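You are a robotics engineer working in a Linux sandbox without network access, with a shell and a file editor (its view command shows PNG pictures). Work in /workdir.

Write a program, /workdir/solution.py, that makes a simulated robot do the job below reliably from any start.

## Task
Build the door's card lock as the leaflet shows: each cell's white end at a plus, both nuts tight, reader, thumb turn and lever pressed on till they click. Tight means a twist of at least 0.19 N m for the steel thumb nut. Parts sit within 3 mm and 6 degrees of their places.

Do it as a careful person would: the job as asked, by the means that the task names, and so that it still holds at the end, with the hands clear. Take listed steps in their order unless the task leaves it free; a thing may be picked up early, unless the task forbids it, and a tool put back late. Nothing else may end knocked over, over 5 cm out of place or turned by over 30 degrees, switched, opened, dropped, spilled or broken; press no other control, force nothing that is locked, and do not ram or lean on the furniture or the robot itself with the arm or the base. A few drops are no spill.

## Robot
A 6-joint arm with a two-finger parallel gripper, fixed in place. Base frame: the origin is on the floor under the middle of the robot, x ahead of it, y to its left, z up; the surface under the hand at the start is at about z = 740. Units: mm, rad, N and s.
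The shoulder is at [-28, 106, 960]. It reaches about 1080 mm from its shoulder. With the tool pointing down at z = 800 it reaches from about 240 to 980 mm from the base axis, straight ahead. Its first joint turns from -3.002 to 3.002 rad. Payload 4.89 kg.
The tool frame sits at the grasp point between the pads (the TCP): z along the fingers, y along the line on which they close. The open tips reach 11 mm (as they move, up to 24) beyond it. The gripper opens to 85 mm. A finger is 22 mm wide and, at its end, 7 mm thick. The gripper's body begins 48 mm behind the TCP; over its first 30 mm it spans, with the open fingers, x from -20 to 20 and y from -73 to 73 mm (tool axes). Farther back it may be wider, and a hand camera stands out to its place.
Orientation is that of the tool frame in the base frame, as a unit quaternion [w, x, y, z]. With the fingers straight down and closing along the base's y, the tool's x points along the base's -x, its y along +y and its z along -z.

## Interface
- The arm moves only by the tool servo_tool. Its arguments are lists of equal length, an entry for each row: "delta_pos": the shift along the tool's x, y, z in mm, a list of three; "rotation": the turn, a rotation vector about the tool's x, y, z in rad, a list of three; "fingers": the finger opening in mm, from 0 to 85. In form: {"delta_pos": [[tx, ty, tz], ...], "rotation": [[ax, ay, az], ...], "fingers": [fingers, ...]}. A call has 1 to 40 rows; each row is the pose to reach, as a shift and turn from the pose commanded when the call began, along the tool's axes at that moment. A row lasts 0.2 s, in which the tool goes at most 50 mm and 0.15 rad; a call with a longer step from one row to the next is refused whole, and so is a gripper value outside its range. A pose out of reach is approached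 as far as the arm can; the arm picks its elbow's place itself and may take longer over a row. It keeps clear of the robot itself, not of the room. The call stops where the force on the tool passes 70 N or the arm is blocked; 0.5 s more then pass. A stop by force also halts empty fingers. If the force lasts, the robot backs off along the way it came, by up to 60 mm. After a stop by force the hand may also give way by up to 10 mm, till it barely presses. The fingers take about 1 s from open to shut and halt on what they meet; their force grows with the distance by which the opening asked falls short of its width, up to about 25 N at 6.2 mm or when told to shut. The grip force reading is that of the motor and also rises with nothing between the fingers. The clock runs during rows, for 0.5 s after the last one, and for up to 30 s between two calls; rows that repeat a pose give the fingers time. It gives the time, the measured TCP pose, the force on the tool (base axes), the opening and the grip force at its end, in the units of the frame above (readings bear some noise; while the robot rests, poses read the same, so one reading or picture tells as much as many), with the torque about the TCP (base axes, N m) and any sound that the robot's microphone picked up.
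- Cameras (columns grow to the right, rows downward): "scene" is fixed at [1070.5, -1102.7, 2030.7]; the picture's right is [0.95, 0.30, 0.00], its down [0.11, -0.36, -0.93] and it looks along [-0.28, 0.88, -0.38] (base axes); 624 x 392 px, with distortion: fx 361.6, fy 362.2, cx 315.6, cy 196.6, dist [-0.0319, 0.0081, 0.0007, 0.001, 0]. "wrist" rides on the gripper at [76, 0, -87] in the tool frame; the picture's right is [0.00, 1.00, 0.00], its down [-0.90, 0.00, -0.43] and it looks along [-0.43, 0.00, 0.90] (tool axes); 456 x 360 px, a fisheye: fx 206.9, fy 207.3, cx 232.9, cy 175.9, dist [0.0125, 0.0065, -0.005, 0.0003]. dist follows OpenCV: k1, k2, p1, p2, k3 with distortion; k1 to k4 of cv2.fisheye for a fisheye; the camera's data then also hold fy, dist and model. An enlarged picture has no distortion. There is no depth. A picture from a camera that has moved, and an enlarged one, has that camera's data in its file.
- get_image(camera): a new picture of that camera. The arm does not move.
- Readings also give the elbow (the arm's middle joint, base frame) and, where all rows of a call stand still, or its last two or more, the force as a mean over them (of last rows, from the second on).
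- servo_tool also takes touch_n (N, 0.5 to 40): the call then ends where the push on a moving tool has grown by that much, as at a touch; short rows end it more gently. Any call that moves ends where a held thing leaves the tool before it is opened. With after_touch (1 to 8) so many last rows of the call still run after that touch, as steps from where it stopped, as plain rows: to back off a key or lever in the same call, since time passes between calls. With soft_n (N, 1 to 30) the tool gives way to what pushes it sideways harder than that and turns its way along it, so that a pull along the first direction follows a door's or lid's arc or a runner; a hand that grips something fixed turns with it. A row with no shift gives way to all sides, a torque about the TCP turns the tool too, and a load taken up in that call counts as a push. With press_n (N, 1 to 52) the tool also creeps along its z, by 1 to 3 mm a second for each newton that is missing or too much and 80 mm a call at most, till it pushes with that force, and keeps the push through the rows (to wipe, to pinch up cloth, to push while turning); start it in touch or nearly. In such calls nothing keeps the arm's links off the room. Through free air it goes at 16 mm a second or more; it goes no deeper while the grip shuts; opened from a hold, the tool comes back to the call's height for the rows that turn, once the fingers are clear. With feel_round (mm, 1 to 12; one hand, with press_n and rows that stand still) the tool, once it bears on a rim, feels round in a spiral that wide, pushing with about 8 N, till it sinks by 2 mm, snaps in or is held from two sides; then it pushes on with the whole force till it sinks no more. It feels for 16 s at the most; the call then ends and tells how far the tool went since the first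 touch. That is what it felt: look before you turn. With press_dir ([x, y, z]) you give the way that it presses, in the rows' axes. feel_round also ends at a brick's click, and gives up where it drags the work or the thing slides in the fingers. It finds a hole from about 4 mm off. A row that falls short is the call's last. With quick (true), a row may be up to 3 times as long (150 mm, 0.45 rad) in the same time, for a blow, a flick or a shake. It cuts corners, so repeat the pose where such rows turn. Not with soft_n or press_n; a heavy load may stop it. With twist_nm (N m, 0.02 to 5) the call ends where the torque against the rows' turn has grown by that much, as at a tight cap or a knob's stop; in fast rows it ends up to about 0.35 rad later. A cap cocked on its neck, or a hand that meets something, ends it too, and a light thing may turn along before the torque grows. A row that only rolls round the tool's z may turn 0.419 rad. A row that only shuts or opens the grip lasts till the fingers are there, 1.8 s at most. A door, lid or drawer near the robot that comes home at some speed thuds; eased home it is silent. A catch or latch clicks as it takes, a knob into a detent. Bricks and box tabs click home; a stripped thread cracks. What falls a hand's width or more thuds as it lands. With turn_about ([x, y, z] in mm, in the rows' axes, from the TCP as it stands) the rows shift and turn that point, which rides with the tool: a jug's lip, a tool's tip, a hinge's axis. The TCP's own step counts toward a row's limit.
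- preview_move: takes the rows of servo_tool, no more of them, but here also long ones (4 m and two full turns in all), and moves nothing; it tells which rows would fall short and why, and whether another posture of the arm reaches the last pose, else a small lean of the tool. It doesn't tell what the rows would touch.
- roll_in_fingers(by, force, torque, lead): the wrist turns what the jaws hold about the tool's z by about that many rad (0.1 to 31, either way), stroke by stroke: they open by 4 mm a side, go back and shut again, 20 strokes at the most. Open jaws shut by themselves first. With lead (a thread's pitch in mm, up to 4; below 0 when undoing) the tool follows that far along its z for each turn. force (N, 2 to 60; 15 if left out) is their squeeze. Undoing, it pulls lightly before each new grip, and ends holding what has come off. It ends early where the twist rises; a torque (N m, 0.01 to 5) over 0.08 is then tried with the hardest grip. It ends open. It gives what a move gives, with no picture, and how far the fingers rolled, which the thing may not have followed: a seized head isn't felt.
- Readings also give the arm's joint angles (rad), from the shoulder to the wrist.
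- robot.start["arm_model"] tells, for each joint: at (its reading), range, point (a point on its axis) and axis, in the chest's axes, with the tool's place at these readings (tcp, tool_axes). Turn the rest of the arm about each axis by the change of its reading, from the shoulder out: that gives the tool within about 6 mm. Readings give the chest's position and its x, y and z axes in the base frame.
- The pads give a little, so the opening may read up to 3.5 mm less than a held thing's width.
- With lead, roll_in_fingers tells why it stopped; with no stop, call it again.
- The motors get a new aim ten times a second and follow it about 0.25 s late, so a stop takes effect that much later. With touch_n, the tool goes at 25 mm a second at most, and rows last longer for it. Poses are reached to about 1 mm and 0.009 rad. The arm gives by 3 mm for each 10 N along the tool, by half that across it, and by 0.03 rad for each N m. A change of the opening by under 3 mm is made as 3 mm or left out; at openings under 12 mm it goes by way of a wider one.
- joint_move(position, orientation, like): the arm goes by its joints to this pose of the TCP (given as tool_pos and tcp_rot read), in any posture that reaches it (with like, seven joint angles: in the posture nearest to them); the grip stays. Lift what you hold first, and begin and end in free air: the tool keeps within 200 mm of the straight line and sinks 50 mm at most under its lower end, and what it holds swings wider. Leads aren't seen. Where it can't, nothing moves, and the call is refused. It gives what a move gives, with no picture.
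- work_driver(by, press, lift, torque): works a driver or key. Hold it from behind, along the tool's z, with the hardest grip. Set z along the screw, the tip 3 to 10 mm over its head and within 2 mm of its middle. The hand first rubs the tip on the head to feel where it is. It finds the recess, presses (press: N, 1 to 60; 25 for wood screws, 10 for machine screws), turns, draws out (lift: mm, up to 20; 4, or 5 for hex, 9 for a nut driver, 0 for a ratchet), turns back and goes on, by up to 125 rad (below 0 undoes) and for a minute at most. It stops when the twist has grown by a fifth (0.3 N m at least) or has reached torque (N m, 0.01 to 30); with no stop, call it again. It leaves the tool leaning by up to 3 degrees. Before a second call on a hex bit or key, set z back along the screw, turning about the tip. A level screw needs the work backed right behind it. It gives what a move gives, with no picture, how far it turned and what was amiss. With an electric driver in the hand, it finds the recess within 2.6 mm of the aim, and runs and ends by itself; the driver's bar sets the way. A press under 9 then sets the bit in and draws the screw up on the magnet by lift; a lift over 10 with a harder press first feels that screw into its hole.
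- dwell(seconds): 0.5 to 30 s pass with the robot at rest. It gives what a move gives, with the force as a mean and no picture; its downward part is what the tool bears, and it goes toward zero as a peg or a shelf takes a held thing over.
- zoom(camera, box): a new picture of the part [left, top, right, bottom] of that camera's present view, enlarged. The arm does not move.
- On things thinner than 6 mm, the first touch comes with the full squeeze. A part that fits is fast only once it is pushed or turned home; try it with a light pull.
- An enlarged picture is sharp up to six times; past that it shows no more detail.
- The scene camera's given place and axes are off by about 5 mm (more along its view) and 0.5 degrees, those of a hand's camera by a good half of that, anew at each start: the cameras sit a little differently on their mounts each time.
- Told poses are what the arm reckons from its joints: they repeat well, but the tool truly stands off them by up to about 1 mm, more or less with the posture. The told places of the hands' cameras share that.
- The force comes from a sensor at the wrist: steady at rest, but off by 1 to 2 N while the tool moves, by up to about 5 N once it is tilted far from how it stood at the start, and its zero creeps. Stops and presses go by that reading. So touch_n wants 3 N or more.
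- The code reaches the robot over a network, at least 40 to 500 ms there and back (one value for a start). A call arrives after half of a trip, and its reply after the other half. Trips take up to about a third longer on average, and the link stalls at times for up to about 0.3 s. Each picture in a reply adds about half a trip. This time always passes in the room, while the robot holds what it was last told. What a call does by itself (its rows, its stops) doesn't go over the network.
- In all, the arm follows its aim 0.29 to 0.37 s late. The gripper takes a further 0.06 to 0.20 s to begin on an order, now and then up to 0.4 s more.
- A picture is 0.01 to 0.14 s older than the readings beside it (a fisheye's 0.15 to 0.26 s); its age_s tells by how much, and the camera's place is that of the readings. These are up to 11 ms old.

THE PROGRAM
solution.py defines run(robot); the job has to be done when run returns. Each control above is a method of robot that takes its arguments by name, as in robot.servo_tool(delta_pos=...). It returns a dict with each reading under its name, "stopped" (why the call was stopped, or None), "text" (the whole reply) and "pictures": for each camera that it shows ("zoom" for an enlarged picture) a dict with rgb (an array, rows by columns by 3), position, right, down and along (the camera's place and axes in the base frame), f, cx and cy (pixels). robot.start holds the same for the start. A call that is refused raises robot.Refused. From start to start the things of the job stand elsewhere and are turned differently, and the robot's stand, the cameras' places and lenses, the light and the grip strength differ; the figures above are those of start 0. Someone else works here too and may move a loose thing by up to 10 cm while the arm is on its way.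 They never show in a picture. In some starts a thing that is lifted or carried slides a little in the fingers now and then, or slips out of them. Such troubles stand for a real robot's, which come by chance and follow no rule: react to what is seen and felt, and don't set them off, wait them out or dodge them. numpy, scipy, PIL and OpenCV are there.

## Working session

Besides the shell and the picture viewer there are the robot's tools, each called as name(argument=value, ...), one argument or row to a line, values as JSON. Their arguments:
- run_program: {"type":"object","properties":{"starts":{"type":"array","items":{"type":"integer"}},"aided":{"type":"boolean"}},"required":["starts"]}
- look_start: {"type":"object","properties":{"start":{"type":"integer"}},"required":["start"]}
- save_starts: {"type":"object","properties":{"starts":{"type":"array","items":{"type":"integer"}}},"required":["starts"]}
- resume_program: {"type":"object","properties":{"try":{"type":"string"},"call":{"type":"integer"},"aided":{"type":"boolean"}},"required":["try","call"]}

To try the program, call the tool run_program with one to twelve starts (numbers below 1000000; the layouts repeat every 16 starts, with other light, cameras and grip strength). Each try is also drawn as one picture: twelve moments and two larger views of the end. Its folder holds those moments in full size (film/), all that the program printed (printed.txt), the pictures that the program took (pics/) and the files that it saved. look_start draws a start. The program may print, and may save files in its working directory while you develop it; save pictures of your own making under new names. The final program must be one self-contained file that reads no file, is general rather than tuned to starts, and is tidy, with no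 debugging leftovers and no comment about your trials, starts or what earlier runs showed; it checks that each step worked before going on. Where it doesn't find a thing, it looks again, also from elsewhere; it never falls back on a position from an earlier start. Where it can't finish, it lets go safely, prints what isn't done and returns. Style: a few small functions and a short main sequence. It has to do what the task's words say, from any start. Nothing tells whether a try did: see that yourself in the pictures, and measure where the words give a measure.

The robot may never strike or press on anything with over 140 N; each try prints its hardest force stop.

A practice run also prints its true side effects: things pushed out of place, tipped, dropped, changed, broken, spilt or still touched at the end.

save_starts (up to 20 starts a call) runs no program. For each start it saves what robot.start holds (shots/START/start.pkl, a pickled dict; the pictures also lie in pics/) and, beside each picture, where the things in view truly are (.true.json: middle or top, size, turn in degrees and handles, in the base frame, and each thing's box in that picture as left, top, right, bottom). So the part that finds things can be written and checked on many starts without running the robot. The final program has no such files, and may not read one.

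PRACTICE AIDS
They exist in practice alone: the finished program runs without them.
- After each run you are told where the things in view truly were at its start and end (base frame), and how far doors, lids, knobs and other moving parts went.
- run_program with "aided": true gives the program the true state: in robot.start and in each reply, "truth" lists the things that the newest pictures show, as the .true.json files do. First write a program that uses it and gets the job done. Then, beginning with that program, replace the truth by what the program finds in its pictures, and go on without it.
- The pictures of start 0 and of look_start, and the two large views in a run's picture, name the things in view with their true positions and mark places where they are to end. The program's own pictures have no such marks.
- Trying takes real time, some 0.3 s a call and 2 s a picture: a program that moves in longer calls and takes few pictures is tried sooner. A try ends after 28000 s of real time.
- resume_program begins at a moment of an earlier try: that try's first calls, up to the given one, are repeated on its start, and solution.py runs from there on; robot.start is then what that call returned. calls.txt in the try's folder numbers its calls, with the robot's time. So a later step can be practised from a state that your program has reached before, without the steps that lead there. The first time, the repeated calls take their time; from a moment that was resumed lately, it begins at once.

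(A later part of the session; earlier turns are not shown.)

```bash
cd /workdir && cat dev/p1.py dev/p2.py
```

```text
"""Builds the door's card lock as the leaflet shows.

Every part is a small 3D model that is found and fitted in the hand camera's pictures.
Poses are 4 x 4 matrices in the base frame; lengths are in mm, angles in rad.
"""
from dataclasses import dataclass, field
from functools import lru_cache
from itertools import combinations, product

import cv2
import numpy as np
from numpy.linalg import inv, norm
from scipy.spatial.transform import Rotation

PI = np.pi
UP = np.array([0.0, 0.0, 1.0])
TABLE = 740.0
CHANCE = np.random.default_rng(0)


class Trouble(Exception):
    """A step did not work out."""


class Lost(Trouble):
    """A thing was not found."""


# ---------------------------------------------------------------- poses

def pose(x=0.0, y=0.0, z=0.0, turn=(0, 0, 0)):
    T = np.eye(4)
    T[:3, :3] = Rotation.from_rotvec(turn).as_matrix()
    T[:3, 3] = x, y, z
    return T


def spin(yaw):
    return pose(turn=(0, 0, yaw))


def apply(T, points):
    return np.asarray(points, float) @ T[:3, :3].T + T[:3, 3]


def turn_of(T):
    return Rotation.from_matrix(T[:3, :3]).as_rotvec()


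def heading(T):
    return np.arctan2(T[1, 0], T[0, 0])


def raised(T, height):
    return pose(z=height) @ T


def tipped(point, turn):
    """A turn about a point."""
    return pose(*point, turn) @ pose(*-np.asarray(point))


def lean_of(tool):
    return np.arccos(np.clip(-tool[2, 2], -1, 1))


def unit(v):
    return v / (norm(v, axis=-1, keepdims=True) + 1e-12)


def wrap(angle):
    return (angle + PI) % (2 * PI) - PI


DOWN = pose(turn=(0, PI, 0))


def tool_pose(point, yaw, lean=(0, 0, 0)):
    """The tool pointing down, its camera looking along yaw, then leant by a rotation vector."""
    return pose(*point, turn=lean) @ spin(yaw) @ DOWN


def yaw_and_lean(tool):
    axis = np.cross(-UP, tool[:3, 2])
    lean = unit(axis) * np.arctan2(norm(axis), -tool[2, 2])
    return turn_of(pose(turn=-lean) @ tool @ DOWN)[2], lean


# ---------------------------------------------------------------- shapes

@dataclass
class Shape:
    """Edge samples (point, tangent, the two faces' normals, is it only an outline) and convex solids."""
    edges: np.ndarray = field(default_factory=lambda: np.zeros((0, 13)))
    solids: list = field(default_factory=list)

    def __add__(self, other):
        return Shape(np.vstack([self.edges, other.edges]), self.solids + other.solids)

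    def moved(self, T):
        edges = self.edges.copy()
        edges[:, :12] = (edges[:, :12].reshape(-1, 3) @ T[:3, :3].T).reshape(-1, 12)
        edges[:, :3] += T[:3, 3]
        back = inv(T)
        return Shape(edges, [planes @ back for planes in self.solids])

    def bulk(self):
        return Shape(solids=self.solids)

    def spans(self, points, ways, margin):
        """For each solid, grown by a margin: the rays from the points that pass through it, where they enter and leave.

        A few of a solid's faces sort out most rays first.
        """
        starts, ways = np.vstack([points.T, np.ones(len(points))]), np.broadcast_to(ways, points.shape).T.copy()
        for planes in self.solids:
            rays, start, way = np.arange(len(points)), starts, ways
            for faces in [planes[::len(planes) // 6]] * (len(planes) > 12) + [planes]:
                rate = faces[:, :3] @ way + 1e-9
                reach = (margin - faces @ start) / rate
                enter, leave = (reach * (rate < 0)).max(0), np.where(rate > 0, reach, 1e4).min(0)
                hit = np.flatnonzero(enter < leave)
                rays, start, way = rays[hit], start[:, hit], way[:, hit]
            yield rays, enter[hit], leave[hit]

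    def hides(self, points, eye):
        """Which points a solid hides from the eye."""
        hidden = np.zeros(len(points), bool)
        for rays, enter, _ in self.spans(points, eye - points, -0.15):
            hidden[rays[enter < 1]] = True
        return hidden

    def escape(self, points, way, margin=0):
        """How far each point has to go along a way till it is past all solids."""
        far = np.zeros(len(points))
        for rays, _, leave in self.spans(points, way, margin):
            far[rays] = np.maximum(far[rays], leave)
        return far

    def seen_from(self, eye):
        ray = eye - self.edges[:, :3]
        a, b = (ray * self.edges[:, 6:9]).sum(1) > 0, (ray * self.edges[:, 9:12]).sum(1) > 0
        edges = self.edges[np.where(self.edges[:, 12] > 0, a ^ b, a | b)]
        return edges[~self.hides(edges[:, :3], eye)]

    def distance(self, points):
        """About how near the points come to the solids; below 0 inside."""
        return min([(p[:, :3] @ points.T + p[:, 3:]).max(0).min() for p in self.solids], default=1e3)


def outline(a, b, r=0, at=(0, 0), facets=12):
    """The corners, anticlockwise, of an a x b rectangle rounded by r."""
    r = min(r, a / 2, b / 2)
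    arcs = []
    for k, sign in enumerate([(1, 1), (-1, 1), (-1, -1), (1, -1)]):
        t = (k + np.linspace(0, 1, facets + 1)) * PI / 2
        arcs.append(np.multiply(sign, [a / 2 - r, b / 2 - r]) + r * np.c_[np.cos(t), np.sin(t)])
    corners = np.vstack(arcs)
    return corners[norm(corners - np.roll(corners, 1, 0), axis=1) > 1e-6] + at


def edge_samples(starts, ends, faces1, faces2, step, outline_only=False):
    rows = []
    for a, b, n1, n2 in zip(*np.broadcast_arrays(starts, ends, faces1, faces2)):
        count = max(1, round(norm(b - a) / step))
        points = a + ((np.arange(count) + 0.5) / count)[:, None] * (b - a)
        rows.append(np.c_[points, np.tile(np.r_[unit(b - a), n1, n2, outline_only], (count, 1))])
    return np.vstack(rows)


def body(a, b, r, z0, z1, chamfer=0, at=(0, 0), facets=12, step=1.0):
    """An upright prism on a rounded rectangle, with an optional chamfer round its top."""
    levels = [(z0, 0), (z1 - chamfer, 0)] + [(z1, chamfer)] * (chamfer > 0)
    rings = [np.insert(outline(a - 2 * inset, b - 2 * inset, r, at, facets), 2, z, 1) for z, inset in levels]
    walls = [unit(np.cross(np.roll(low, -1, 0) - low, high - low)) for low, high in zip(rings, rings[1:])]
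    faces = [-UP] + walls + [UP]
    edges = [edge_samples(ring, np.roll(ring, -1, 0), below, above, step)
             for ring, below, above in zip(rings, faces, faces[1:])]
    edges.append(edge_samples(rings[0], rings[1], np.roll(walls[0], 1, 0), walls[0], step, r > 0))
    planes = [np.c_[wall, -(wall * ring).sum(1)] for wall, ring in zip(walls, rings)]
    return Shape(np.vstack(edges), [np.vstack(planes + [[0, 0, 1, -z1], [0, 0, -1, z0]])])


def rod(d, z0, z1, chamfer=0, at=(0, 0), facets=12):
    return body(d, d, d / 2, z0, z1, chamfer, at, facets)


def mark(a, b, r, z, at=(0, 0), step=0.7, facing=UP):
    """The rim of a hole or of a printed mark on a level face."""
    corners = np.insert(outline(a, b, r, at, 8), 2, z, 1)
    return Shape(edge_samples(corners, np.roll(corners, -1, 0), facing, facing, step))


def ring(d, z, at=(0, 0), facing=UP):
    return mark(d, d, d / 2, z, at, facing=facing)


def joined(shapes):
    return sum(shapes, Shape())


@dataclass(eq=False)
class Kind:
    """A kind of thing; its frame is under the middle of its foot."""
    name: str
    shape: Shape
    level: float              # height of the face by which it is searched
    patches: list             # (colour, outline) on that face
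    symmetry: int             # ways round that count as the same
    grips: list = ()          # to fit it: (closing direction, width, height of the fingertips, shift to the side)
    pinches: list = ()        # to take it however it lies: (closing direction, width, point between the pads)
    lies: list = ()           # the turns that bring it to rest on another side
    reversible: bool = False  # upside down counts as the same
    stand: float = 0          # height of its foot over the table before it is fitted
    hollows: Shape = field(default_factory=Shape)  # holes and pockets that its solids leave out

    def __post_init__(self):
        self.points = self.shape.edges[::3, :3]
        low, high = self.shape.edges[:, :3].min(0), self.shape.edges[:, :3].max(0)
        self.middle, self.height, self.radius = (low + high) / 2, high[2], norm(high - low) / 2


SLOTS = (-27, -9, 9, 27)
PLUS_SIDE = (1, -1, 1, -1)
STUDS, PINS = (-146, 146), ((-40, -19), (-16, 19))
HOLDER_AT, BOARD_AT, MOTOR_AT, LEVER_AT, TURN_AT = -92, -28, 12, 56, 106
X, Y = (0, 0, PI / 2), (0, 0, 0)  # turns that bring y onto a closing direction
OVER, ON_X, ON_Y = (PI, 0, 0), (0, PI / 2, 0), (PI / 2, 0, 0)

DOOR = Kind("door", joined(
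    [body(316, 59, 0, -10, 0, step=2), body(350, 110, 0, -50, -10, step=3),
     mark(77.2, 55.6, 0, 0, (HOLDER_AT, 0), 2), mark(25.2, 41.2, 0, 0, (MOTOR_AT, 0), 1.5),
     mark(8.6, 8.6, 0, 0, (LEVER_AT, 0)), mark(6.6, 6.6, 0, 0, (TURN_AT, 0)), body(22, 156, 0, -50, -42).bulk()]
    + [rod(8, 0, 3.2, 0, at, 4) + rod(4, 3.2, 11.2, 0.8, at, 3) for at in PINS]
    + [rod(10, 0, 16, 0, (u, 0), 4) + rod(6, 16, 32, 1, (u, 0), 4) for u in STUDS]),
    0, [("grey", outline(316, 59))], 1, stand=50, hollows=joined(
        body(a, b, 0, -7, 0, at=(u, 0), step=99)
        for a, b, u in ((77, 55, HOLDER_AT), (25, 41, MOTOR_AT), (9, 9, LEVER_AT), (7, 7, TURN_AT))))
LONG = Kind("long spindle", body(8, 8, 0, 0, 75, 1.2), 75, [("grey", outline(7, 7))], 4,
            [(X, 8, 34, 0)], [(X, 8, (0, 0, z)) for z in (48, 58)], [ON_X], True, 6)
SHORT = Kind("short spindle", body(6, 6, 0, 0, 62, 1), 62, [("yellow", outline(6, 6))], 4,
             [(X, 6, 34, 0)], [(X, 6, (0, 0, z)) for z in (44, 52)], [ON_X], True, 6)
MOTOR = Kind("clutch motor", body(24, 40, 1, 0, 18, facets=2) + body(14, 24, 0.6, 18, 20, facets=1),
             18, [("grey", outline(24, 40))], 2, [(Y, 40, 9, 0), (X, 24, 9, 0)],
             [(Y, 40, (0, 0, 10))] + [(X, 24, (0, y, 10)) for y in (0, 10, -10)], [OVER, ON_X, ON_Y])
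CASSETTE = Kind("spring cassette", rod(42, 0, 12, 0.5) + mark(9, 9, 0, 12, step=0.4) + mark(9, 9, 0, 0, step=0.4, facing=-UP),
                12, [("yellow", outline(42, 42, 21))], 4, [((0, 0, k * PI / 16), 42, 2, 0) for k in (1, -1, 3, -3)],
                [((0, 0, k * PI / 16), 42, (0, 0, 6)) for k in (1, -1, 3, -3)], [ON_X], True)
HOLDER = Kind("cell holder", joined(
    [Shape(body(76, 54.4, 0, 0, 10).edges), body(76, 54.4, 0, 0, 2.5).bulk()]
    + [mark(15.2, 51.6, 0, 10, (u, 0), 2) for u in SLOTS]
    + [body(2.8, 54.4, 0, 0, 10, at=(u, 0)).bulk() for u in (-36.6, -18, 0, 18, 36.6)]
    + [body(76, 1.4, 0, 0, 10, at=(0, v)).bulk() for v in (-26.5, 26.5)]
    + [mark(9, 1.9, 0, 3.3, (u, 18 * side)) for u in SLOTS for side in (1, -1)]
    + [mark(1.9, 9, 0, 3.3, (u, 18 * side)) for u, side in zip(SLOTS, PLUS_SIDE)]),
    10, [("grey", outline(76, 54.4))], 2, [(Y, 54.4, 4, 0)],
    [(Y, 54.4, (x, 0, 5.5)) for x in (0, 22, -22)] + [(X, 76, (0, y, 5.5)) for y in (0, 14, -14)], [OVER, ON_X, ON_Y])
BOARD = Kind("circuit board", joined(
    [body(40, 52, 0, 0, 1.6), body(16, 19.8, 0, 1.6, 11.6)]
    + [ring(5.2, 1.6, (12 * s, 19 * s)) + ring(5.2, 0, (12 * s, 19 * s), -UP)
       + body(10, 7, 0, 1.6, 3.1, at=(11 * s, -18.5 * s)) for s in (1, -1)]),
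    1.6, [("green", outline(40, 52))], 2, [(X, 16, 3.8, 0)],
    [(X, 16, (0, 0, 7)), (Y, 19.8, (0, 0, 7)), (Y, 52, (0, 0, 1))] + [(X, 40, (0, y, 1)) for y in (0, 12, -12)], [OVER])
CELL = Kind("cell", (rod(14.1, -25.1, 12.35) + rod(14.1, 12.35, 23.3) + rod(5, 23.3, 25.1, facets=3)).moved(pose(z=7, turn=ON_X)),
            7, [("green", outline(37.6, 14, at=(-6.2, 0))), ("grey", outline(11, 14, at=(18, 0)))], 1,
            [(X, 50.2, 5, s) for s in (0, 3, -3, 6.5, -6.5)] + [(X, 50.2, 7.8, 0)],
            [(X, 50.2, (0, 0, 7))] + [(Y, 14, (x, 0, 6)) for x in (0, 12, -12)])
COVER = Kind("lock cover", joined(
    [body(324.2, 66, 0, 0, 29, step=2), mark(67.7, 45.7, 3, 29, (HOLDER_AT, 0), 1.5),
     ring(13.5, 29, (LEVER_AT, 0)), ring(10.6, 29, (TURN_AT, 0))] + [ring(6.8, 29, (u, 0)) for u in STUDS]),
    29, [("grey", outline(324, 66))], 1, [(Y, 66, 6, 0)],
    [(Y, 66, (x, 0, z)) for x, z in ((0, 12), (0, 20), (0, 26), (16, 22), (-16, 22))])
NUT = Kind("thumb nut", rod(27, 4, 14, facets=3) + rod(16, 0, 4, facets=6) + ring(6.5, 14) + ring(6.5, 0, facing=-UP),
           14, [("grey", outline(27, 27, 13.5))], 12, [((0, 0, PI / 12), 26.5, 4, 0)], [((0, 0, PI / 12), 26.5, (0, 0, 9))], [OVER, ON_X])
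BUSH = Kind("nylon bush", rod(32, 0, 8) + ring(12.4, 8) + ring(12.4, 0, facing=-UP), 8, [("grey", outline(32, 32, 16))], 12,
            [(X, 32, 1.8, 0)], [(X, 32, (0, 0, 4.6))], [ON_X], True)
READER = Kind("card reader", joined(
    [body(78, 56, 6, 3, 14, 2, facets=4), body(67, 45, 3, 0, 3, facets=2)]
    + [ring(d + w, 14.3) for d in (10, 22, 34) for w in (-1.5, 1.5)]),
    14, [("grey", outline(78, 56, 6))], 2, [(Y, 56, 4.5, 0)],
    [(Y, 56, (x, 0, 7.5)) for x in (0, 20, -20)] + [(X, 78, (0, 0, 7.5))], [OVER, ON_X, ON_Y])
TURN = Kind("thumb turn", rod(24, 0, 14.3) + body(10, 32, 3, 14.3, 27.8, 1.5, facets=3) + mark(6.6, 6.6, 0, 0, facing=-UP),
            21, [("grey", outline(24, 28, 12))], 2, [(X, 10, 16, 0)],
            [(X, 10, (0, 0, 21)), (Y, 32, (0, 0, 21)), (X, 24, (0, 0, 7))], [OVER, ON_X, ON_Y])
LEVER = Kind("lever", joined(
    [rod(24, 0, 43, 1), body(18, 117, 5.8, 28.3, 41.7, 3, at=(0, -55.5), facets=3), mark(8.6, 8.6, 0, 0, facing=-UP)]),
    42, [("grey", outline(17, 125, 6, (0, -51)))], 1, [(X, 24, 16, 0)],
    [(X, 24, (0, 0, 20)), (X, 24, (0, 0, 30)), (Y, 24, (0, 0, 8)), (X, 18, (0, -35, 35))],
    [OVER, ON_X, (0, -PI / 2, 0)], stand=30)
REST = Kind("cell rest", joined([body(136, 60, 0, 0, 3, step=2)] + [
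    body(3, 8, 0, 3, 9, at=at).bulk() for at in product(range(-63, 64, 18), (-20, 20))]),
    3, [("grey", outline(136, 60))], 2)
ON_RACK = {LONG: -45, SHORT: -2, LEVER: 44}
RACK = Kind("spindle block", joined(
    [body(124, 60, 0, 0, 30, step=2), body(8, 8, 0, 30, 56, at=(44, 0)).bulk(),
     body(18, 82, 0, 0, 3, at=(44, -71), step=2), body(18, 12, 0, 0, 57, at=(44, -104), step=2)]),
    30, [], 1, hollows=joined(body(9, 9, 0, 6, 56, at=(u, 0), step=99) for u in ON_RACK.values()))
LEAFLET = Kind("leaflet", (body(420, 324, 0, -4, 0, at=(0, 162), step=6) + body(420, 324, 0, -150, 0, at=(0, 162)).bulk())
               .moved(pose(z=3, turn=(0.95, 0, 0))), 3, [("grey", outline(420, 30, at=(0, 15)))], 1)
NEIGHBOURS = Kind("neighbours", body(300, 800, 0, 0, 30, at=(-615, 0), step=9) + body(300, 800, 0, 0, 200, at=(600, 0), step=9),
                  0, [], 1)
BEDS = {CELL: (HOLDER, REST), LEVER: (RACK,)}  # things whose edges run close beside those of what lies in them


@lru_cache
def lies_of(kind):
    """The ways in which a thing may lie, each as a kind of its own with the thing's pose in it."""
    lies = [(kind, np.eye(4))]
    for turn in kind.lies:
        T = pose(turn=turn) @ pose(*-kind.middle)
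        T = raised(T, -apply(T, kind.points)[:, 2].min())
        shape = kind.shape.moved(T)
        hull = cv2.convexHull(np.float32(shape.edges[:, :2]))[:, 0]
        level = np.median(shape.seen_from(1e5 * UP)[:, 2])
        lies.append((Kind(kind.name, shape, level, [(kind.patches[0][0], hull)], 1 + kind.reversible), T))
    return lies


def plainest(kind, T):
    """Of the poses that mean the same for a thing, the most upright."""
    if kind is CELL:
        return T @ tipped(kind.middle, (-np.arctan2(T[2, 1], T[2, 2]), 0, 0))
    return T @ pose(z=kind.height, turn=OVER) if kind.reversible and T[2, 2] < 0 else T


# ---------------------------------------------------------------- pictures

class View:
    """One picture of the hand camera; `camera` is its pose, `cover` what hides things in it."""

    def __init__(self, picture, tool, camera, cover):
        self.lens, self.tool, self.camera, self.cover = picture, tool, camera, cover
        self.rgb = np.asarray(picture["rgb"], np.float32)
        self.tones = cv2.GaussianBlur(12 * np.sqrt(self.rgb + 8), (0, 0), 0.8)
        self.new_edges, self.new_areas = np.ones((2, *self.rgb.shape[:2]), np.float32)
        self.grain = 0.2 + np.median(norm(self.tones[2:] - self.tones[:-2], axis=2)) / 2

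    def pixels(self, local):
        return lens_pixels(self.lens, local)

    def shows(self, local, margin=4):
        uv = self.pixels(local)
        return (local[:, 2] > 10) & (uv > margin).all(1) & (uv < np.subtract(self.rgb.shape[1::-1], margin + 1)).all(1)

    def ignore(self, things):
        """Blanks out things that are known, so that they are not taken for others."""
        for thing in things:
            to_camera = inv(self.camera) @ thing.pose
            local = apply(to_camera, thing.kind.shape.seen_from(inv(to_camera)[:3, 3])[:, :3])
            local = local[local[:, 2] > 30]
            spots = np.int32(self.pixels(local).round())
            for spot, radius in zip(spots.tolist(), np.int32(1.8 * self.lens["f"] / local[:, 2] + 0.5).tolist()):
                cv2.circle(self.new_edges, spot, radius, 0, -1)
            for mask in [self.new_areas] + [self.new_edges] * (thing.kind is LEAFLET) if len(spots) else []:
                cv2.fillConvexPoly(mask, cv2.convexHull(spots), 0)

    def nearest_edges(self, local, tangents, reach):
        """For points in the camera's frame: the nearest edge's pixel, the normal and how clear the edge is."""
        uv = self.pixels(local)
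        along = unit(self.pixels(local + 0.1 * tangents) - uv)
        across = along[:, ::-1] * [1, -1]
        steps = np.arange(-np.ceil(reach) - 2, np.ceil(reach) + 3)
        slopes = []
        for shift in (-2, 0, 2):
            spots = ((uv + shift * along)[:, None] + steps[:, None] * across[:, None]).astype(np.float32)
            profile = cv2.remap(self.tones, spots, None, cv2.INTER_LINEAR, borderMode=cv2.BORDER_REPLICATE)
            slopes.append((profile[:, 2:] - profile[:, :-2]) / 2)
        slope = np.maximum(norm(np.mean(slopes, 0), axis=2) - 0.5 * norm(slopes[0] - slopes[2], axis=2) / 2, 0)
        before, here, after, steps = slope[:, :-2], slope[:, 1:-1], slope[:, 2:], steps[2:-2]
        merit = np.sqrt(here) * ((here >= before) & (here >= after)) * np.exp(-(steps / reach) ** 2)
        best = np.arange(len(uv)), merit.argmax(1)
        a, b, c = before[best], here[best], after[best]
        offset = steps[best[1]] + np.clip(0.5 * (a - c) / np.minimum(a - 2 * b + c, -1e-6), -0.5, 0.5)
        found = uv + offset[:, None] * across
        new = cv2.remap(self.new_edges, np.float32(found[None]), None, cv2.INTER_NEAREST)[0]
        return found, across, np.clip((b / self.grain - 1.2) / 2, 0, 1) * (merit[best] > 0) * new


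def told_camera(picture):
    axes = np.c_[picture["right"], picture["down"], picture["along"]]
    return pose(*picture["position"], Rotation.from_matrix(axes).as_rotvec())


def lens_pixels(lens, local):
    flat = local[:, :2] / np.maximum(local[:, 2:], 1e-3)
    if lens.get("model") == "fisheye":
        radius = norm(local[:, :2], axis=1, keepdims=True)
        angle = np.arctan2(radius, local[:, 2:])
        flat = unit(local[:, :2]) * angle * np.polyval([*lens["dist"][::-1], 1], angle ** 2)
    return flat * [lens["f"], lens.get("fy", lens["f"])] + [lens["cx"] - 0.5, lens["cy"] - 0.5]


@dataclass(order=True)
class Fit:
    sure: float                               # midway between the support and its least in any one direction
    support: float                            # the share of the visible edges that were found
    pose: np.ndarray = field(compare=False)
    mount: np.ndarray = field(compare=False)  # the correction to the camera's mount


def fit(shape, guess, views, slack, reach=1.5, mount_slack=(0,) * 6):
    """Moves a shape until its edges lie on those in the pictures.

    slack: how far off the guess may be along and about its own axes; reach: how far to look at first.
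    With mount_slack the camera's mount is fitted too.
    """
    scale = np.r_[slack, mount_slack]
    x = np.zeros(12)

    def poses(x):
        d = x * scale
        return guess @ pose(*d[:3], d[3:6]), pose(*d[6:9], d[9:])

    def misses(x):
        T, mount = poses(x)
        return np.concatenate([((view.pixels(apply(inv(view.camera @ mount) @ T, points)) - found) * across).sum(1)
                               for view, points, found, across, _, _ in matches])

    for span in [reach * 0.7 ** k for k in range(12) if reach * 0.7 ** k > 0.5] + [0.5, 0.5]:
        T, mount = poses(x)
        matches = []
        for view in views:
            to_camera = inv(view.camera @ mount) @ T
            edges = shape.seen_from(inv(to_camera)[:3, 3])
            edges = edges[view.shows(apply(to_camera, edges[:, :3]))]
            edges = edges[~view.cover.hides(apply(T, edges[:, :3]), view.camera[:3, 3])]
            if len(edges):
                local = apply(to_camera, edges[:, :3])
                pixels = np.clip(span * view.lens["f"] / local[:, 2].mean(), 2, 40)
                found = view.nearest_edges(local, edges[:, 3:6] @ to_camera[:3, :3].T, pixels)
                matches.append((view, edges[:, :3], *found, np.tile([pixels, 160 / len(edges)], (len(edges), 1))))
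        if sum(len(match[1]) for match in matches) < 15:
            return Fit(0.0, 0.0, guess, np.eye(4))
        clear, (pixels, share) = (np.concatenate([match[k] for match in matches]).T for k in (4, 5))
        miss = misses(x)
        slopes = np.array([(misses(x + 1e-3 * e) - miss) / 1e-3 if s else 0 * miss
                           for e, s in zip(np.eye(12), scale)]).T
        step = np.zeros(12)
        for _ in range(6):
            weight = clear * share / pixels / (1 + (3 * (miss + slopes @ step) / pixels) ** 2) ** 1.5
            step = -np.linalg.solve(slopes.T @ (slopes * weight[:, None]) + np.eye(12), slopes.T @ (weight * miss) + x)
        x = x + step
    found = clear * (np.abs(miss + slopes @ step) < 0.6 * pixels)
    across = np.vstack([match[3] for match in matches])
    worst = np.linalg.eigvals(np.linalg.solve(across.T @ across + np.eye(2), across.T * found @ across)).real.min()
    return Fit((found.mean() + worst) / 2, found.mean(), *poses(x))


# ---------------------------------------------------------------- searching

def colour_maps(rgb, wood):
    """How grey (or black), green and yellow each pixel is, beside the colour of the table's wood."""
    r, g, b = np.moveaxis(np.log(rgb + 12), 2, 0)
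    warm, leafy = r - b - wood[0], g - r - wood[1]
    green = np.clip((leafy - 0.3) / 0.15, 0, 1) * np.clip((g - b - 0.08) / 0.08, 0, 1)
    grey = np.clip(np.maximum((-warm - 0.1) / 0.12, (wood[2] - g - 0.7) / 0.25), 0, 1)
    return {"green": green, "grey": grey * (1 - green),
            "yellow": np.clip((g - b - wood[0] - wood[1] - 0.15) / 0.2, 0, 1)}


def wood_colour(views):
    logs = np.log(np.vstack([view.rgb[::4, ::4].reshape(-1, 3) for view in views]) + 12)
    tints = np.c_[logs[:, 0] - logs[:, 2], logs[:, 1] - logs[:, 0], logs[:, 1]]
    return np.median(tints[(tints[:, 0] > 0.2) & (logs[:, 1] > 4)], axis=0)


def plan_view(views, frame, size, grid, colours, wood):
    """Edge directions and colours on the plane of a frame, as the pictures show them together."""
    nx, ny = (np.array(size) / grid / 2).astype(int)
    points = np.stack([*np.meshgrid(np.arange(-nx, nx + 1), np.arange(-ny, ny + 1)), np.zeros((2 * ny + 1, 2 * nx + 1))], 2)
    points = apply(frame, grid * points.reshape(-1, 3))
    total, weights = 0, 1e-3
    for view in views:
        local = apply(inv(view.camera), points)
        shown = view.shows(local).reshape(2 * ny + 1, -1)
        if not shown.any():
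            continue
        coarser = grid * view.lens["f"] / np.median(local[shown.ravel(), 2])
        spots = np.clip(view.pixels(local), -9, 9999).reshape(*shown.shape, 2).astype(np.float32)
        rgb = cv2.remap(cv2.GaussianBlur(view.rgb, (0, 0), max(0.5, 0.4 * coarser)), spots, None,
                        cv2.INTER_LINEAR, borderMode=cv2.BORDER_REPLICATE)
        dy, dx = np.gradient(np.log(rgb + 20), axis=(0, 1))
        new_edges, new_areas = (cv2.remap(mask, spots, None, cv2.INTER_LINEAR) for mask in (view.new_edges, view.new_areas))
        gain = new_edges / ((dx * dx + dy * dy).sum(2) + 0.004)
        maps = colour_maps(rgb, wood)
        maps["grey"] *= new_areas
        layers = [gain * (dx * dx - dy * dy).sum(2), 2 * gain * (dx * dy).sum(2)] + [maps[c] for c in colours]
        weight = cv2.distanceTransform(shown.astype(np.uint8), cv2.DIST_L1, 3).clip(0, 40 / grid)[..., None]
        total, weights = total + weight * np.dstack(layers), weights + weight
    return np.float32(total / weights + np.zeros((2 * ny + 1, 2 * nx + 1, 2 + len(colours))))


def template(kind, edges, yaw, grid, half):
    """What plan_view shows of a thing that is turned by yaw."""
    layers = np.zeros((2 * half + 1, 2 * half + 1, 2 + len(kind.patches)), np.float32)
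    turn = spin(yaw)[:2, :2].T
    x, y = np.round((edges[:, :2] - kind.middle[:2]) @ turn / grid + half).astype(int).T
    angle = 2 * (np.arctan2(edges[:, 4], edges[:, 3]) + yaw)
    np.add.at(layers[..., :2], (y, x), -0.5 * np.c_[np.cos(angle), np.sin(angle)] / len(edges))
    for k, (_, corners) in enumerate(kind.patches):
        corners = (corners - kind.middle[:2]) @ turn / grid + half
        inside = cv2.fillPoly(np.zeros(layers.shape[:2], np.uint8), [np.int32(16 * corners)], 1, shift=4)
        around = cv2.dilate(inside, np.ones((7, 7), np.uint8)) - inside
        layers[..., 2 + k] = 0.5 * (inside / inside.sum() - around / around.sum()) / len(kind.patches)
    return layers


def candidates(kind, views, frame, size, wood, count):
    """The likeliest poses of a thing that stands on the frame's plane, its middle within size round the origin."""
    edges = kind.shape.seen_from(1e5 * UP)
    edges = edges[(np.abs(edges[:, 2] - kind.level) < 7.5) & (np.abs(edges[:, 5]) < 0.5)]
    radius = norm(edges[:, :2] - kind.middle[:2], axis=1).max()
    grid = np.clip(np.clip(np.ptp(edges[:, :2], axis=0).min() / 4, radius / 45, radius / 9), 1, 6)
    half = int(radius / grid) + 5
    plan = plan_view(views, frame @ pose(z=kind.level), np.add(size, 2 * half * grid), grid,
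                     [colour for colour, _ in kind.patches], wood)
    span = 2 * PI / kind.symmetry
    yaws = np.linspace(0, span, int(span * radius / grid / 1.5) + 1, endpoint=False)
    best, best_yaw = -1, 0
    for yaw in yaws:
        score = cv2.matchTemplate(plan, template(kind, edges, yaw, grid, half), cv2.TM_CCORR)
        best, best_yaw = np.maximum(best, score), np.where(score > best, yaw, best_yaw)
    found = []
    for _ in range(count):
        row, column = np.unravel_index(best.argmax(), best.shape)
        x, y = (np.array([column, row]) - np.array(best.shape[::-1]) // 2) * grid
        found.append((float(best[row, column]), frame @ pose(x, y) @ spin(best_yaw[row, column]) @ pose(*-kind.middle[:2])))
        cv2.circle(best, (int(column), int(row)), int(max(min(12, radius), radius / 3) / grid), -1, -1)
    return found
```

```bash
cd /workdir && cat dev/p9.py dev/e6.py dev/rp.py dev/t24.py dev/t26.py dev/res.sh dev/sum.sh dev/mk.sh dev/strip.py; grep -v resid runs/040_start78/log.txt | cut -c1-190 | sed -n 1,140p
```

```text
def log(*a):
    np.set_printoptions(precision=2, suppress=True, linewidth=200)
    open("log.txt", "a").write(" ".join(f"{x:.2f}" if isinstance(x, (float, np.floating)) else str(x) for x in a) + "\n")


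class Spy:
    def __init__(self, robot, calls=0):
        self.robot, self.start, self.calls, self.Refused, self.truth = robot, robot.start, calls, robot.Refused, {}

    def __getattr__(self, name):
        def call(**k):
            self.calls += 1
            if _time.process_time() > 1800 or self.calls > 900:
                log("GAVE UP: dev time limit")
                raise DevAbort()
            r = getattr(self.robot, name)(**k)
            if r.get("truth"):
                self.truth = r["truth"]
            t = r["text"]
            extra = [l for l in t.split("\n") if not l.startswith(("clock", "tool_pos", "tcp_rot", "force", "ft_torque", "grip_", "joint", "elbow", "chest", "mean force"))]
            open("texts.txt", "a").write(f"{self.calls} {name} {[(a, b) for a, b in k.items() if a not in ('delta_pos', 'rotation', 'fingers', 'box')]} {r.get('tool_pos')} {r.get('force')} {r.get('ft_torque')} {r.get('grip_width')} {' | '.join(l for l in extra if not l.startswith('joints allow'))[:500] if name not in ('zoom', 'get_image') else ''}\n")
            return r
        return call


def checkpoint(bench, name, **more):
    import pickle
    arm = bench.arm
    spy = arm.robot
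    K = {id(v): k for k, v in globals().items() if isinstance(v, Kind)}
    pickle.dump(dict(calls=spy.calls, state={k: v for k, v in arm.state.items() if k != "pictures"}, lens=arm.lens, mount=arm.mount, mount_error=arm.mount_error, opening=arm.opening, wood=bench.wood,
                     things=[(K[id(t.kind)], t.pose, ("step", STEPS.index(t.fitted)) if t.fitted in STEPS else t.fitted, t.astray) for t in bench.things], held=bench.things.index(bench.held) if bench.held else None,
                     in_hand=bench.in_hand, more=more, aim=arm.aim, places=bench.places), open(f"cp_{name}.pkl", "wb"))
    log("CHECKPOINT", name, "call", spy.calls)


def restore(robot, path):
    import pickle
    d = pickle.load(open(path, "rb"))
    arm = Arm.__new__(Arm)
    arm.robot, arm.state, arm.lens, arm.mount, arm.mount_error, arm.opening = Spy(robot, d["calls"]), d["state"], d["lens"], d["mount"], d["mount_error"], d["opening"]
    if "tool_pos" in robot.start:
        arm.state = robot.start
    arm.aim, arm.clicked = d.get("aim", arm.tool), False
    bench = Bench(arm)
    bench.places = d.get("places", [])
    bench.wood, bench.things = np.r_[d["wood"], 5.0][:3], [Thing(globals()[k], T, f, a is True) for k, T, f, a in d["things"]]
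    bench.door, bench.in_hand = bench.things[0], d["in_hand"]
    for t in bench.things[1:]:
        if isinstance(t.fitted, tuple):
            t.fitted = STEPS[t.fitted[1]]
        elif t.fitted:
            t.fitted = min((s for s in STEPS if s.kind is t.kind), key=lambda s: norm(seats_of(bench, s)[0][:3, 3] - t.pose[:3, 3]))
    if not any(t.kind is NEIGHBOURS for t in bench.things):
        bench.things.append(Thing(NEIGHBOURS, bench.level(bench.door.pose[:3, 3], 0)))
    bench.held = None if d["held"] is None else bench.things[d["held"]]
    return bench, d["more"]


def after_trouble(bench, thing, trouble):
    checkpoint(bench, f"trouble{bench.arm.robot.calls}")
    log("   truth", [(apply(inv(bench.door.pose), t["centre"]).round().tolist(), round(t["yaw"] - np.degrees(heading(bench.door.pose))), t["tilt"]) for t in bench.arm.robot.truth or [] if thing.kind.name.split()[-1] in t["name"] and "holder" not in t["name"].replace(thing.kind.name, "") and "rest" not in t["name"]])


def after_step(bench, step):
    seat = seats_of(bench, step)[0]
    mid = apply(seat, step.kind.middle)
    near = [t for t in bench.arm.robot.truth or [] if step.kind.name.split()[-1] in t["name"] and "holder" not in t["name"].replace(step.kind.name, "") and "rest" not in t["name"]]
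    if near:
        t = min(near, key=lambda t: norm(np.subtract(t["centre"], mid)))
        log("TRUTH", step.kind.name, (np.subtract(t["centre"], mid) @ bench.door.pose[:3, :3]).round(1), "yaw", round(np.degrees(wrap(np.radians(t["yaw"]) - heading(seat)))), "tilt", t["tilt"])
    log("cpu", _time.process_time(), _time.time() % 10000)
    checkpoint(bench, f"{STEPS.index(step) + 1}")


class DevAbort(Exception):
    pass


import time as _time
STEPS = INSIDE + OUTSIDE
def _miss(T, arm, last=[None]):
    if last[0] != arm.state["clock"]:
        log("   miss", T[:3, 3], np.degrees(turn_of(T)), arm.state["force"], arm.state["clock"])
    last[0] = arm.state["clock"]


log.after_trouble, log.after_step, log.miss = after_trouble, after_step, _miss
import time as _time
T0 = _time.time()


class DevAbort(Exception):
    pass
import ctypes as _ct
for _k in (-3, -1):
    _ct.CDLL(None).mallopt(_k, 1 << (25 if _k == -3 else 28))


def finish(bench):
    try:
        build(bench) if undone(bench, INSIDE) else [do(bench, step) for step in undone(bench, OUTSIDE)]
        log("ALL DONE", bench.arm.state["clock"], bench.arm.robot.calls)
    except Trouble as t:
        log("GAVE UP", t)
    withdraw(bench)
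    checkpoint(bench, "end")


def run(robot):
    bench = Bench(Arm(Spy(robot)))
    bench.calibrate(bench.find_door())
    bench.survey()
    checkpoint(bench, "0")
    finish(bench)
"""offline helpers: rebuild views of a run"""
import sys,re,glob,time; sys.path.insert(0,'/workdir/dev')
from lock import *
import lock
from io2 import *
np.set_printoptions(precision=2,suppress=True,linewidth=200)
class R: start={}; Refused=Exception
def quiet(): lock.log=lambda *a:None
def loud(): lock.log=lambda *a:print(*[f"{x:.2f}" if isinstance(x,(float,np.floating)) else x for x in a])
def cp(run,name): return restore(R,f'/workdir/runs/{run}/cp_{name}.pkl')[0]
def calls(run):
    out={};pos=None
    for l in open(f'/workdir/runs/{run}/texts.txt'):
        n,name=l.split()[:2]
        m=re.search(r'\] \[([-\d., ]+)\] \[[-\d., ]+\] \[[-\d., ]+\] ([\d.]+)',l)
        if m: pos=([float(x) for x in m[1].split(',')],float(m[2]))
        out[int(n)]=(name,pos)
    return out
def view(run,n,b,C={}):
    if run not in C: C[run]=calls(run)
    name,(pos,w)=C[run][n]
    f=sorted(glob.glob(f'/workdir/runs/{run}/pics/*_zoom.png'),key=lambda s:int(s.split('/')[-1].split('_')[0]))[zooms(run).index(n)]
    p=load(f); arm=b.arm
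    tool=pose(*pos,turn_of(told_camera(p)@inv(arm.mount)))
    return View(p,tool,tool@arm.mount@arm.mount_error,hand_shape(round(w)).moved(tool))
def zooms(run,a=0,z=10**6): return [n for n,(name,_) in calls(run).items() if name=='zoom' and a<=n<=z]
def dframe(b,p): return apply(inv(b.door.pose),p)
from rp import *
ims=[]
for run,n in [(a.split(':')[0],int(a.split(':')[1])) for a in sys.argv[1:]]:
    b=cp(run,0); n=min(zooms(run),key=lambda z:abs(z-n)); v=view(run,n,b)
    im=np.uint8(255*(v.rgb[::-1,::-1]/255)**0.75).copy(); cv2.putText(im,f'{run[4:]}:{n}',(3,14),0,0.5,(255,255,0),1); ims.append(im)
save('m.png',tile(ims,3))
from rp import *
import collections
def why(bench, thing, T, grasp):
    arm, tool, hand = bench.arm, T @ grasp.tool, hand_points(grasp.width + grasp.gape + 5, 3)
    if not handy(tool): return 'handy'
    if not (arm.reaches(tool) and arm.reaches(raised(tool, 100))): return 'reach'
    points, joints = apply(tool, np.vstack([hand, hand_points(grasp.width, 3)])), arm.posture(tool)[2]
    if points[:, 2].min() < bench.table + 0.4: return 'table'
    if (bench.ground(joints, 60) > joints[:, 2]).any(): return 'joints'
    if thing.kind.shape.escape(apply(grasp.tool, hand), way_out(tool) @ T[:3, :3]).any(): return 'self'
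    d=[(t.kind.shape.distance(apply(inv(t.pose),points)),t.kind.name) for t in bench.things if t is not thing]
    return 'ok' if min(d)[0]>0.5 else min(d)[1]
if __name__=='__main__':
  run,c,kind=sys.argv[1],sys.argv[2],globals()[sys.argv[3]]
  b=cp(run,c); quiet(); th=b.loose(kind)[0]
  print(dframe(b,th.middle),(inv(b.door.pose)@th.pose)[:3,:3])
  for tt in (False,True):
    G=pinching_grasps(th,tt)
    print(len(G),collections.Counter(why(b,th,th.pose,g) for g in G))
    ok=[g for g in G if why(b,th,th.pose,g)=='ok']
    seats=b.free_places(th) if tt else seats_of(b,next(s for s in STEPS if s.kind is kind))
    print(len(seats),collections.Counter(why(b,th,raised(s@g.rest,4.5),g) for g in ok[::1+len(ok)//40] for s in seats))
#!/bin/bash
# res.sh RUN CHECKPOINT -> solution.py resumes from that checkpoint
cd /workdir; dev/mk.sh dev/e10.py; echo "CP = '/workdir/runs/$1/cp_$2.pkl'" >> solution.py
python -c "
import pickle; print('call', pickle.load(open('/workdir/runs/$1/cp_$2.pkl','rb'))['calls'])"
#!/bin/bash
# sum.sh run-prefix
cd /workdir
for d in runs/$1*; do echo "== $d"; grep -E "TROUBLE|SHIFT|DRAG|GAVE|ALL DONE|   truth" $d/log.txt | sed 's/; the commanded pose is now the measured one//; s/\.0\b//g; s/stopped in row [0-9]*: the held thing left the tool/SLIP/' | awk '/   truth/{printf " %s", substr($0,4,110); next} {printf "\n%s", $0}' | cut -c1-200 | head -${2:-14}; echo; grep TRUTH $d/log.txt | python -c "
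import sys,re
o=[]
for l in sys.stdin:
    m=re.match(r'TRUTH (.*) \[(.*)\] yaw (\S+) tilt (\S+)',l)
    if not m: continue
    d=[float(x) for x in m[2].split()]; y=float(m[3]); n=m[1]
    sym={'cell':360,'lever':360,'lock cover':360,'thumb nut':1,'nylon bush':1,'long spindle':90,'short spindle':90,'spring cassette':90}.get(n,180)
    y=(y+sym/2)%sym-sym/2
    if max(map(abs,d))>1.6 or abs(y)>3 or (float(m[4])>1 and n!='cell'): o.append(f'{n} {d} yaw {y} tilt {m[4]}')
print('   off:',' | '.join(o))"; echo "   feel $(grep -c "feel round" $d/log.txt) wiggle $(grep -c wiggle $d/log.txt)"; done
#!/bin/bash
cd /workdir; cat dev/p[0-9].py > dev/lock.py; cat dev/lock.py $1 > solution.py
"""p1..p6 without the dev lines -> final.py"""
import re,ast
src="".join(open(f"/workdir/dev/p{k}.py").read() for k in range(1,7))
out=[]
for l in src.split("\n"):
    s=l.strip()
    if s.startswith(("log(","log.miss(","log.after_trouble(")): continue
    l=l.replace("return log.after_step(bench, step)","return")
    out.append(l)
src="\n".join(out)
assert not re.search(r"(?<![.\w])log[.(]",src)
ast.parse(src)
open("/workdir/dev/final.py","w").write(src)
print(len(out),"lines; long:",[(i+1,len(l)) for i,l in enumerate(out) if len(l)>130])
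door 0.00 0.70 0.84 [712.51 514.44 793.75]
calib 0.90 [711.01 512.38 789.6 ] [ 0.    0.   -0.79] [-1.19 -2.06  3.42] [-4.22 -2.81 -0.12]
survey lock cover 1.00 [ -22.87 -224.02  -49.94]
survey card reader 0.88 [ 390.07 -254.37  -49.92]
survey cell holder 0.87 [-272.5  -203.37  -50.01]
survey cell rest 0.90 [-280.88    9.94  -50.  ]
survey lever 0.75 [328.24 -31.74 -19.98]
inspect lever 0.77 0.81 [-0.19  0.44 -0.01]
survey spring cassette 0.91 [ 279.26 -200.95  -49.95]
survey circuit board 0.98 [-262.39  -83.59  -50.04]
survey clutch motor 0.76 [ 392.68 -154.92  -49.93]
survey nylon bush 0.83 [ 190.57 -244.3   -49.96]
survey thumb nut 0.99 [-160.61 -156.08  -50.02]
survey thumb nut 0.85 [ -88.65 -136.16  -50.01]
survey thumb turn 0.68 [  70.74 -132.07  -49.98]
survey cell 0.95 [-290.62  169.1   -50.  ]
survey cell 0.87 [-222.78  114.15  -49.99]
survey cell 0.85 [-178.53 -103.96  -49.97]
survey cell 0.89 [-296.45    9.24  -48.72]
CHECKPOINT 0 call 42
inspect long spindle 0.91 0.94 [-0.07 -0.09  0.12]
grasp [ 0.   -0.   58.47] width 8 lean 0.00 then 0.00 rest 0.00 cost 0.00 open 17
pregrasp long spindle 0.92 [ 0.19  0.05 -0.07] z 5.97 tilt 0.10
   grip 8.10 8 [0.4, 0.0, 1.1] [-0.04  0.23 -0.16]
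   hold 0.95 0.90 [-0.22  0.43 -0.04] [ 0.37 -0.32  0.09] 8.10
   hold 0.91 0.86 [-0.02  0.   -0.02] [ 0.01 -0.05 -0.17] 8.10
   drift 0.95 [-0.17  0.06 -0.04] 0.06
   miss [ 0.16 -0.28 36.08] [-0.01 -0.03 -0.22] [0.4, -0.1, 0.0] 200.90
   miss [ 0.23  0.21 -0.12] [-0.01 -0.03 -0.22] [0.0, 0.5, 3.4] 207.10
   hold 1.00 0.96 [0.02 0.01 0.  ] [0.01 0.07 0.03] 8.10
   drift 0.94 [-0.15  0.09 -0.21] 0.04
   height 0.07
   drift 0.98 [-0.2   0.2  -0.09] 0.04
   verify long spindle 0.84 [-0.42  0.4  -0.11] [ 0.28  0.4  -0.45] -0.06 
TRUTH long spindle [-0.6 -0.2 -0.1] yaw -1 tilt 0
cpu 86.27 1256.77
CHECKPOINT 1 call 59
inspect short spindle 0.79 0.84 [ 0.12 -0.27  0.1 ]
grasp [ 0.    0.   58.43] width 6 lean 0.00 then 0.00 rest 0.00 cost 0.00 open 15
pregrasp short spindle 0.97 [-0.01  0.25  0.24] z 6.28 tilt 0.01
   grip 5.90 6 [0.2, 0.7, 0.7] [ 0.26 -0.1   0.81]
   hold 0.99 0.97 [0.06 0.15 0.15] [ 0.01 -0.44  0.88] 5.90
   hold 1.00 0.98 [-0.07 -0.01  0.  ] [ 0.02 -0.07  0.12] 5.90
   drift 0.86 [ 0.12  0.22 -0.31] 0.04
   miss [-0.22 -0.15 34.66] [ 0.01  0.07 -0.24] [0.5, 0.5, 0.3] 253.50
   miss [0.2  0.13 0.66] [ 0.01  0.07 -0.24] [-0.3, 0.4, 3.2] 259.40
   hold 0.97 0.93 [ 0.04 -0.01  0.03] [ 0.02  0.06 -0.22] 5.90
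   drift 0.92 [-0.05  0.26 -0.19] 0.08
   height 0.52
   drift 0.92 [ 0.19  0.2  -0.16] 0.03
   verify short spindle 0.89 [ 0.2  -0.19 -0.06] [-0.17 -0.24 -0.08] -0.04 
TRUTH short spindle [ 0.3 -0.1  0.4] yaw 90 tilt 0
cpu 89.44 1300.32
CHECKPOINT 2 call 78
inspect clutch motor 0.99 1.00 [1.25 1.27 0.06]
grasp [ 4.68  0.   32.47] width 40 lean 0.12 then 0.12 rest 0.00 cost 1.20 open 49
pregrasp clutch motor 0.92 [-0.01 -0.09  0.03] z 0.09 tilt 0.03
   grip 40.00 40 [-0.1, 0.3, 1.1] [-0.48 -0.26  0.25]
   hold 0.71 0.67 [-0.37  0.16 -0.06] [-0.04 -0.14  0.03] 40.00
   hold 0.77 0.74 [-0.02 -0.02  0.08] [ 0.07 -0.02  0.07] 40.00
   drift 0.59 [ 0.12  0.32 -0.  ] -0.02
   miss [-0.14  0.43 10.43] [ 0.12  0.16 -0.2 ] [0.5, 0.3, 0.6] 301.00
   miss [-0.36  0.64 -0.07] [ 0.12  0.16 -0.2 ] [0.1, 0.1, 0.9] 303.70
   hold 0.91 0.89 [ 0.01  0.04 -0.03] [ 0.04 -0.01  0.01] 40.00
   drift 0.67 [0.16 0.09 0.03] -0.04
   height -0.01
   drift 0.78 [ 0.08 -0.01  0.01] -0.01
   verify clutch motor 0.83 [-0.25  0.28 -0.17] [-0.08  0.22 -0.32] -0.09 
TRUTH clutch motor [-0.4 -0.3  0.2] yaw -180 tilt 0
cpu 92.46 1333.29
CHECKPOINT 3 call 96
inspect spring cassette 0.76 0.81 [0.06 0.22 0.02]
grasp [ 0.   0.  24.4] width 42 lean 0.00 then 0.00 rest 0.00 cost 0.00 open 51
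pregrasp spring cassette 0.87 [ 0.    0.13 -0.01] z 0.01 tilt 0.02
   grip 41.20 42 [0.5, 0.5, 1.1] [-0.71 -0.43  0.31]
   hold 0.94 0.90 [0.07 0.18 0.12] [-0.01  0.02 -0.09] 41.20
   hold 0.92 0.89 [-0.06  0.01  0.07] [ 0.09 -0.07  0.11] 41.20
   drift 0.81 [ 0.11  0.02 -0.01] 0.03
   miss [ 0.19  0.39 48.24] [-0.48 -0.18 -0.38] [0.2, 0.5, -0.2] 340.50
   miss [0.1  0.52 0.04] [-0.38 -0.13 -0.38] [-0.5, 0.5, 3.1] 348.10
   hold 0.94 0.92 [0.01 0.   0.08] [ 0.01 -0.07  0.3 ] 41.20
   drift 0.73 [-0.4  -0.43  0.64] 0.06
   height -0.55
   drift 0.73 [0.23 0.02 0.04] -0.07
   verify spring cassette 0.85 [ 0.49  0.54 -0.72] [-0.06 -0.46 -0.39] -0.55 
TRUTH spring cassette [0.1 0.5 0.4] yaw 90 tilt 0
cpu 95.37 1368.89
CHECKPOINT 4 call 115
inspect cell holder 0.98 0.98 [-0.21 -0.02  0.15]
grasp [ 0.    0.   24.19] width 54.40 lean 0.00 then 0.00 rest 0.00 cost 0.00 open 63
pregrasp cell holder 0.92 [-0.04  0.32 -0.11] z 0.07 tilt 0.09
   grip 54.20 54.40 [-0.1, 0.1, 0.9] [ 0.5   0.04 -0.45]
   hold 0.91 0.89 [-0.1   0.06  0.05] [ 0.04  0.04 -0.01] 54.20
   hold 0.93 0.92 [-0.02  0.06 -0.04] [ 0.1  -0.06 -0.03] 54.20
   drift 0.93 [ 0.11  0.01 -0.15] -0.00
   miss [-0.24 -0.23 10.  ] [-0.23 -0.11 -0.13] [0.0, 0.1, 1.1] 383.30
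   miss [-0.27  0.    2.6 ] [-0.19 -0.21 -0.13] [0.1, 0.4, 1.5] 386.00
   hold 0.89 0.85 [ 0.03  0.07 -0.05] [0.05 0.02 0.05] 54.20
   drift 0.86 [ 0.08  0.24 -0.29] 0.02
   height 3.04
   drift 0.93 [ 0.   -0.08  0.03] 0.00
   verify cell holder 0.97 [-0.34 -0.06  0.4 ] [0.37 0.24 0.03] 0.73 
TRUTH cell holder [-1.1 -0.4  0.2] yaw 0 tilt 0
cpu 98.69 1405.95
CHECKPOINT 5 call 133
inspect circuit board 0.94 0.95 [-0.24  0.35  0.04]
grasp [ 0.   -0.   28.34] width 16 lean 0.00 then 0.00 rest 0.00 cost 0.00 open 25
pregrasp circuit board 0.96 [-0.12  0.07 -0.02] z 0.02 tilt 0.05
   grip 16.10 16 [0.2, 0.2, 1.2] [ 0.26 -0.16 -0.04]
   hold 0.83 0.79 [-0.03  0.09  0.13] [-0.06 -0.12 -0.13] 16.10
   hold 0.85 0.83 [0.01 0.02 0.  ] [-0.05  0.    0.01] 16.10
   drift 0.88 [-0.17  0.09 -0.11] 0.02
   miss [ 0.07  0.04 11.4 ] [ 0.04 -0.04 -0.11] [0.6, 0.1, 0.7] 424.60
   miss [ 0.56  0.12 -0.  ] [ 0.04 -0.04 -0.11] [-0.2, -0.1, 3.3] 427.50
   hold 0.74 0.68 [0.04 0.04 0.06] [ 0.07 -0.05 -0.12] 16.10
   drift 0.87 [-0.23 -0.07  0.08] -0.01
   height -0.19
   drift 0.91 [-0.11  0.06  0.05] 0.02
   verify circuit board 0.92 [ 0.6   0.26 -0.2 ] [ 0.16 -0.02 -0.05] -0.12 
TRUTH circuit board [-0.  -0.3  0.4] yaw 0 tilt 0
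cpu 101.80 1442.13
CHECKPOINT 6 call 152
inspect cell 0.67 0.73 [-0.21  0.36 -0.  ]
   again 0.68 0.73 [-0.21  0.36 -0.  ]
grasp [ 0.   -0.   25.94] width 50.20 lean 0.00 then 0.00 rest 0.00 cost 0.00 open 59
pregrasp cell 0.89 [-0.1  -0.04  0.01] z 0.07 tilt 0.05
   grip 50.50 50.20 [0.5, 0.3, 1.3] [ 0.03 -0.01 -0.2 ]
   hold 0.81 0.77 [-0.   -0.26  0.01] [ 0.13 -0.    0.5 ] 50.50
   hold 0.93 0.88 [-0.09  0.04  0.03] [ 0.05 -0.02 -0.49] 50.50
   drift 0.77 [ 0.13 -0.28  0.16] -0.04
   miss [ 0.31  0.4  10.12] [-0.07  0.1   0.23] [0.8, 0.0, 0.6] 465.20
   miss [0.31 0.12 2.22] [-0.07  0.1   0.23] [0.3, 0.2, 1.6] 467.90
   hold 0.91 0.84 [-0.03 -0.02  0.02] [-0.06 -0.01  0.05] 50.50
   drift 0.62 [ 0.16 -1.25  0.49] -0.05
   height 1.94
   drift 0.95 [ 0.11 -0.4   0.28] -0.03
   verify cell 0.84 [-0.15 -0.35  1.06] [0.   0.53 0.39] 1.30 1.15
TRUTH cell [-0.6 -0.4  0.1] yaw 0 tilt 9
cpu 107.92 1480.17
CHECKPOINT 7 call 169
```

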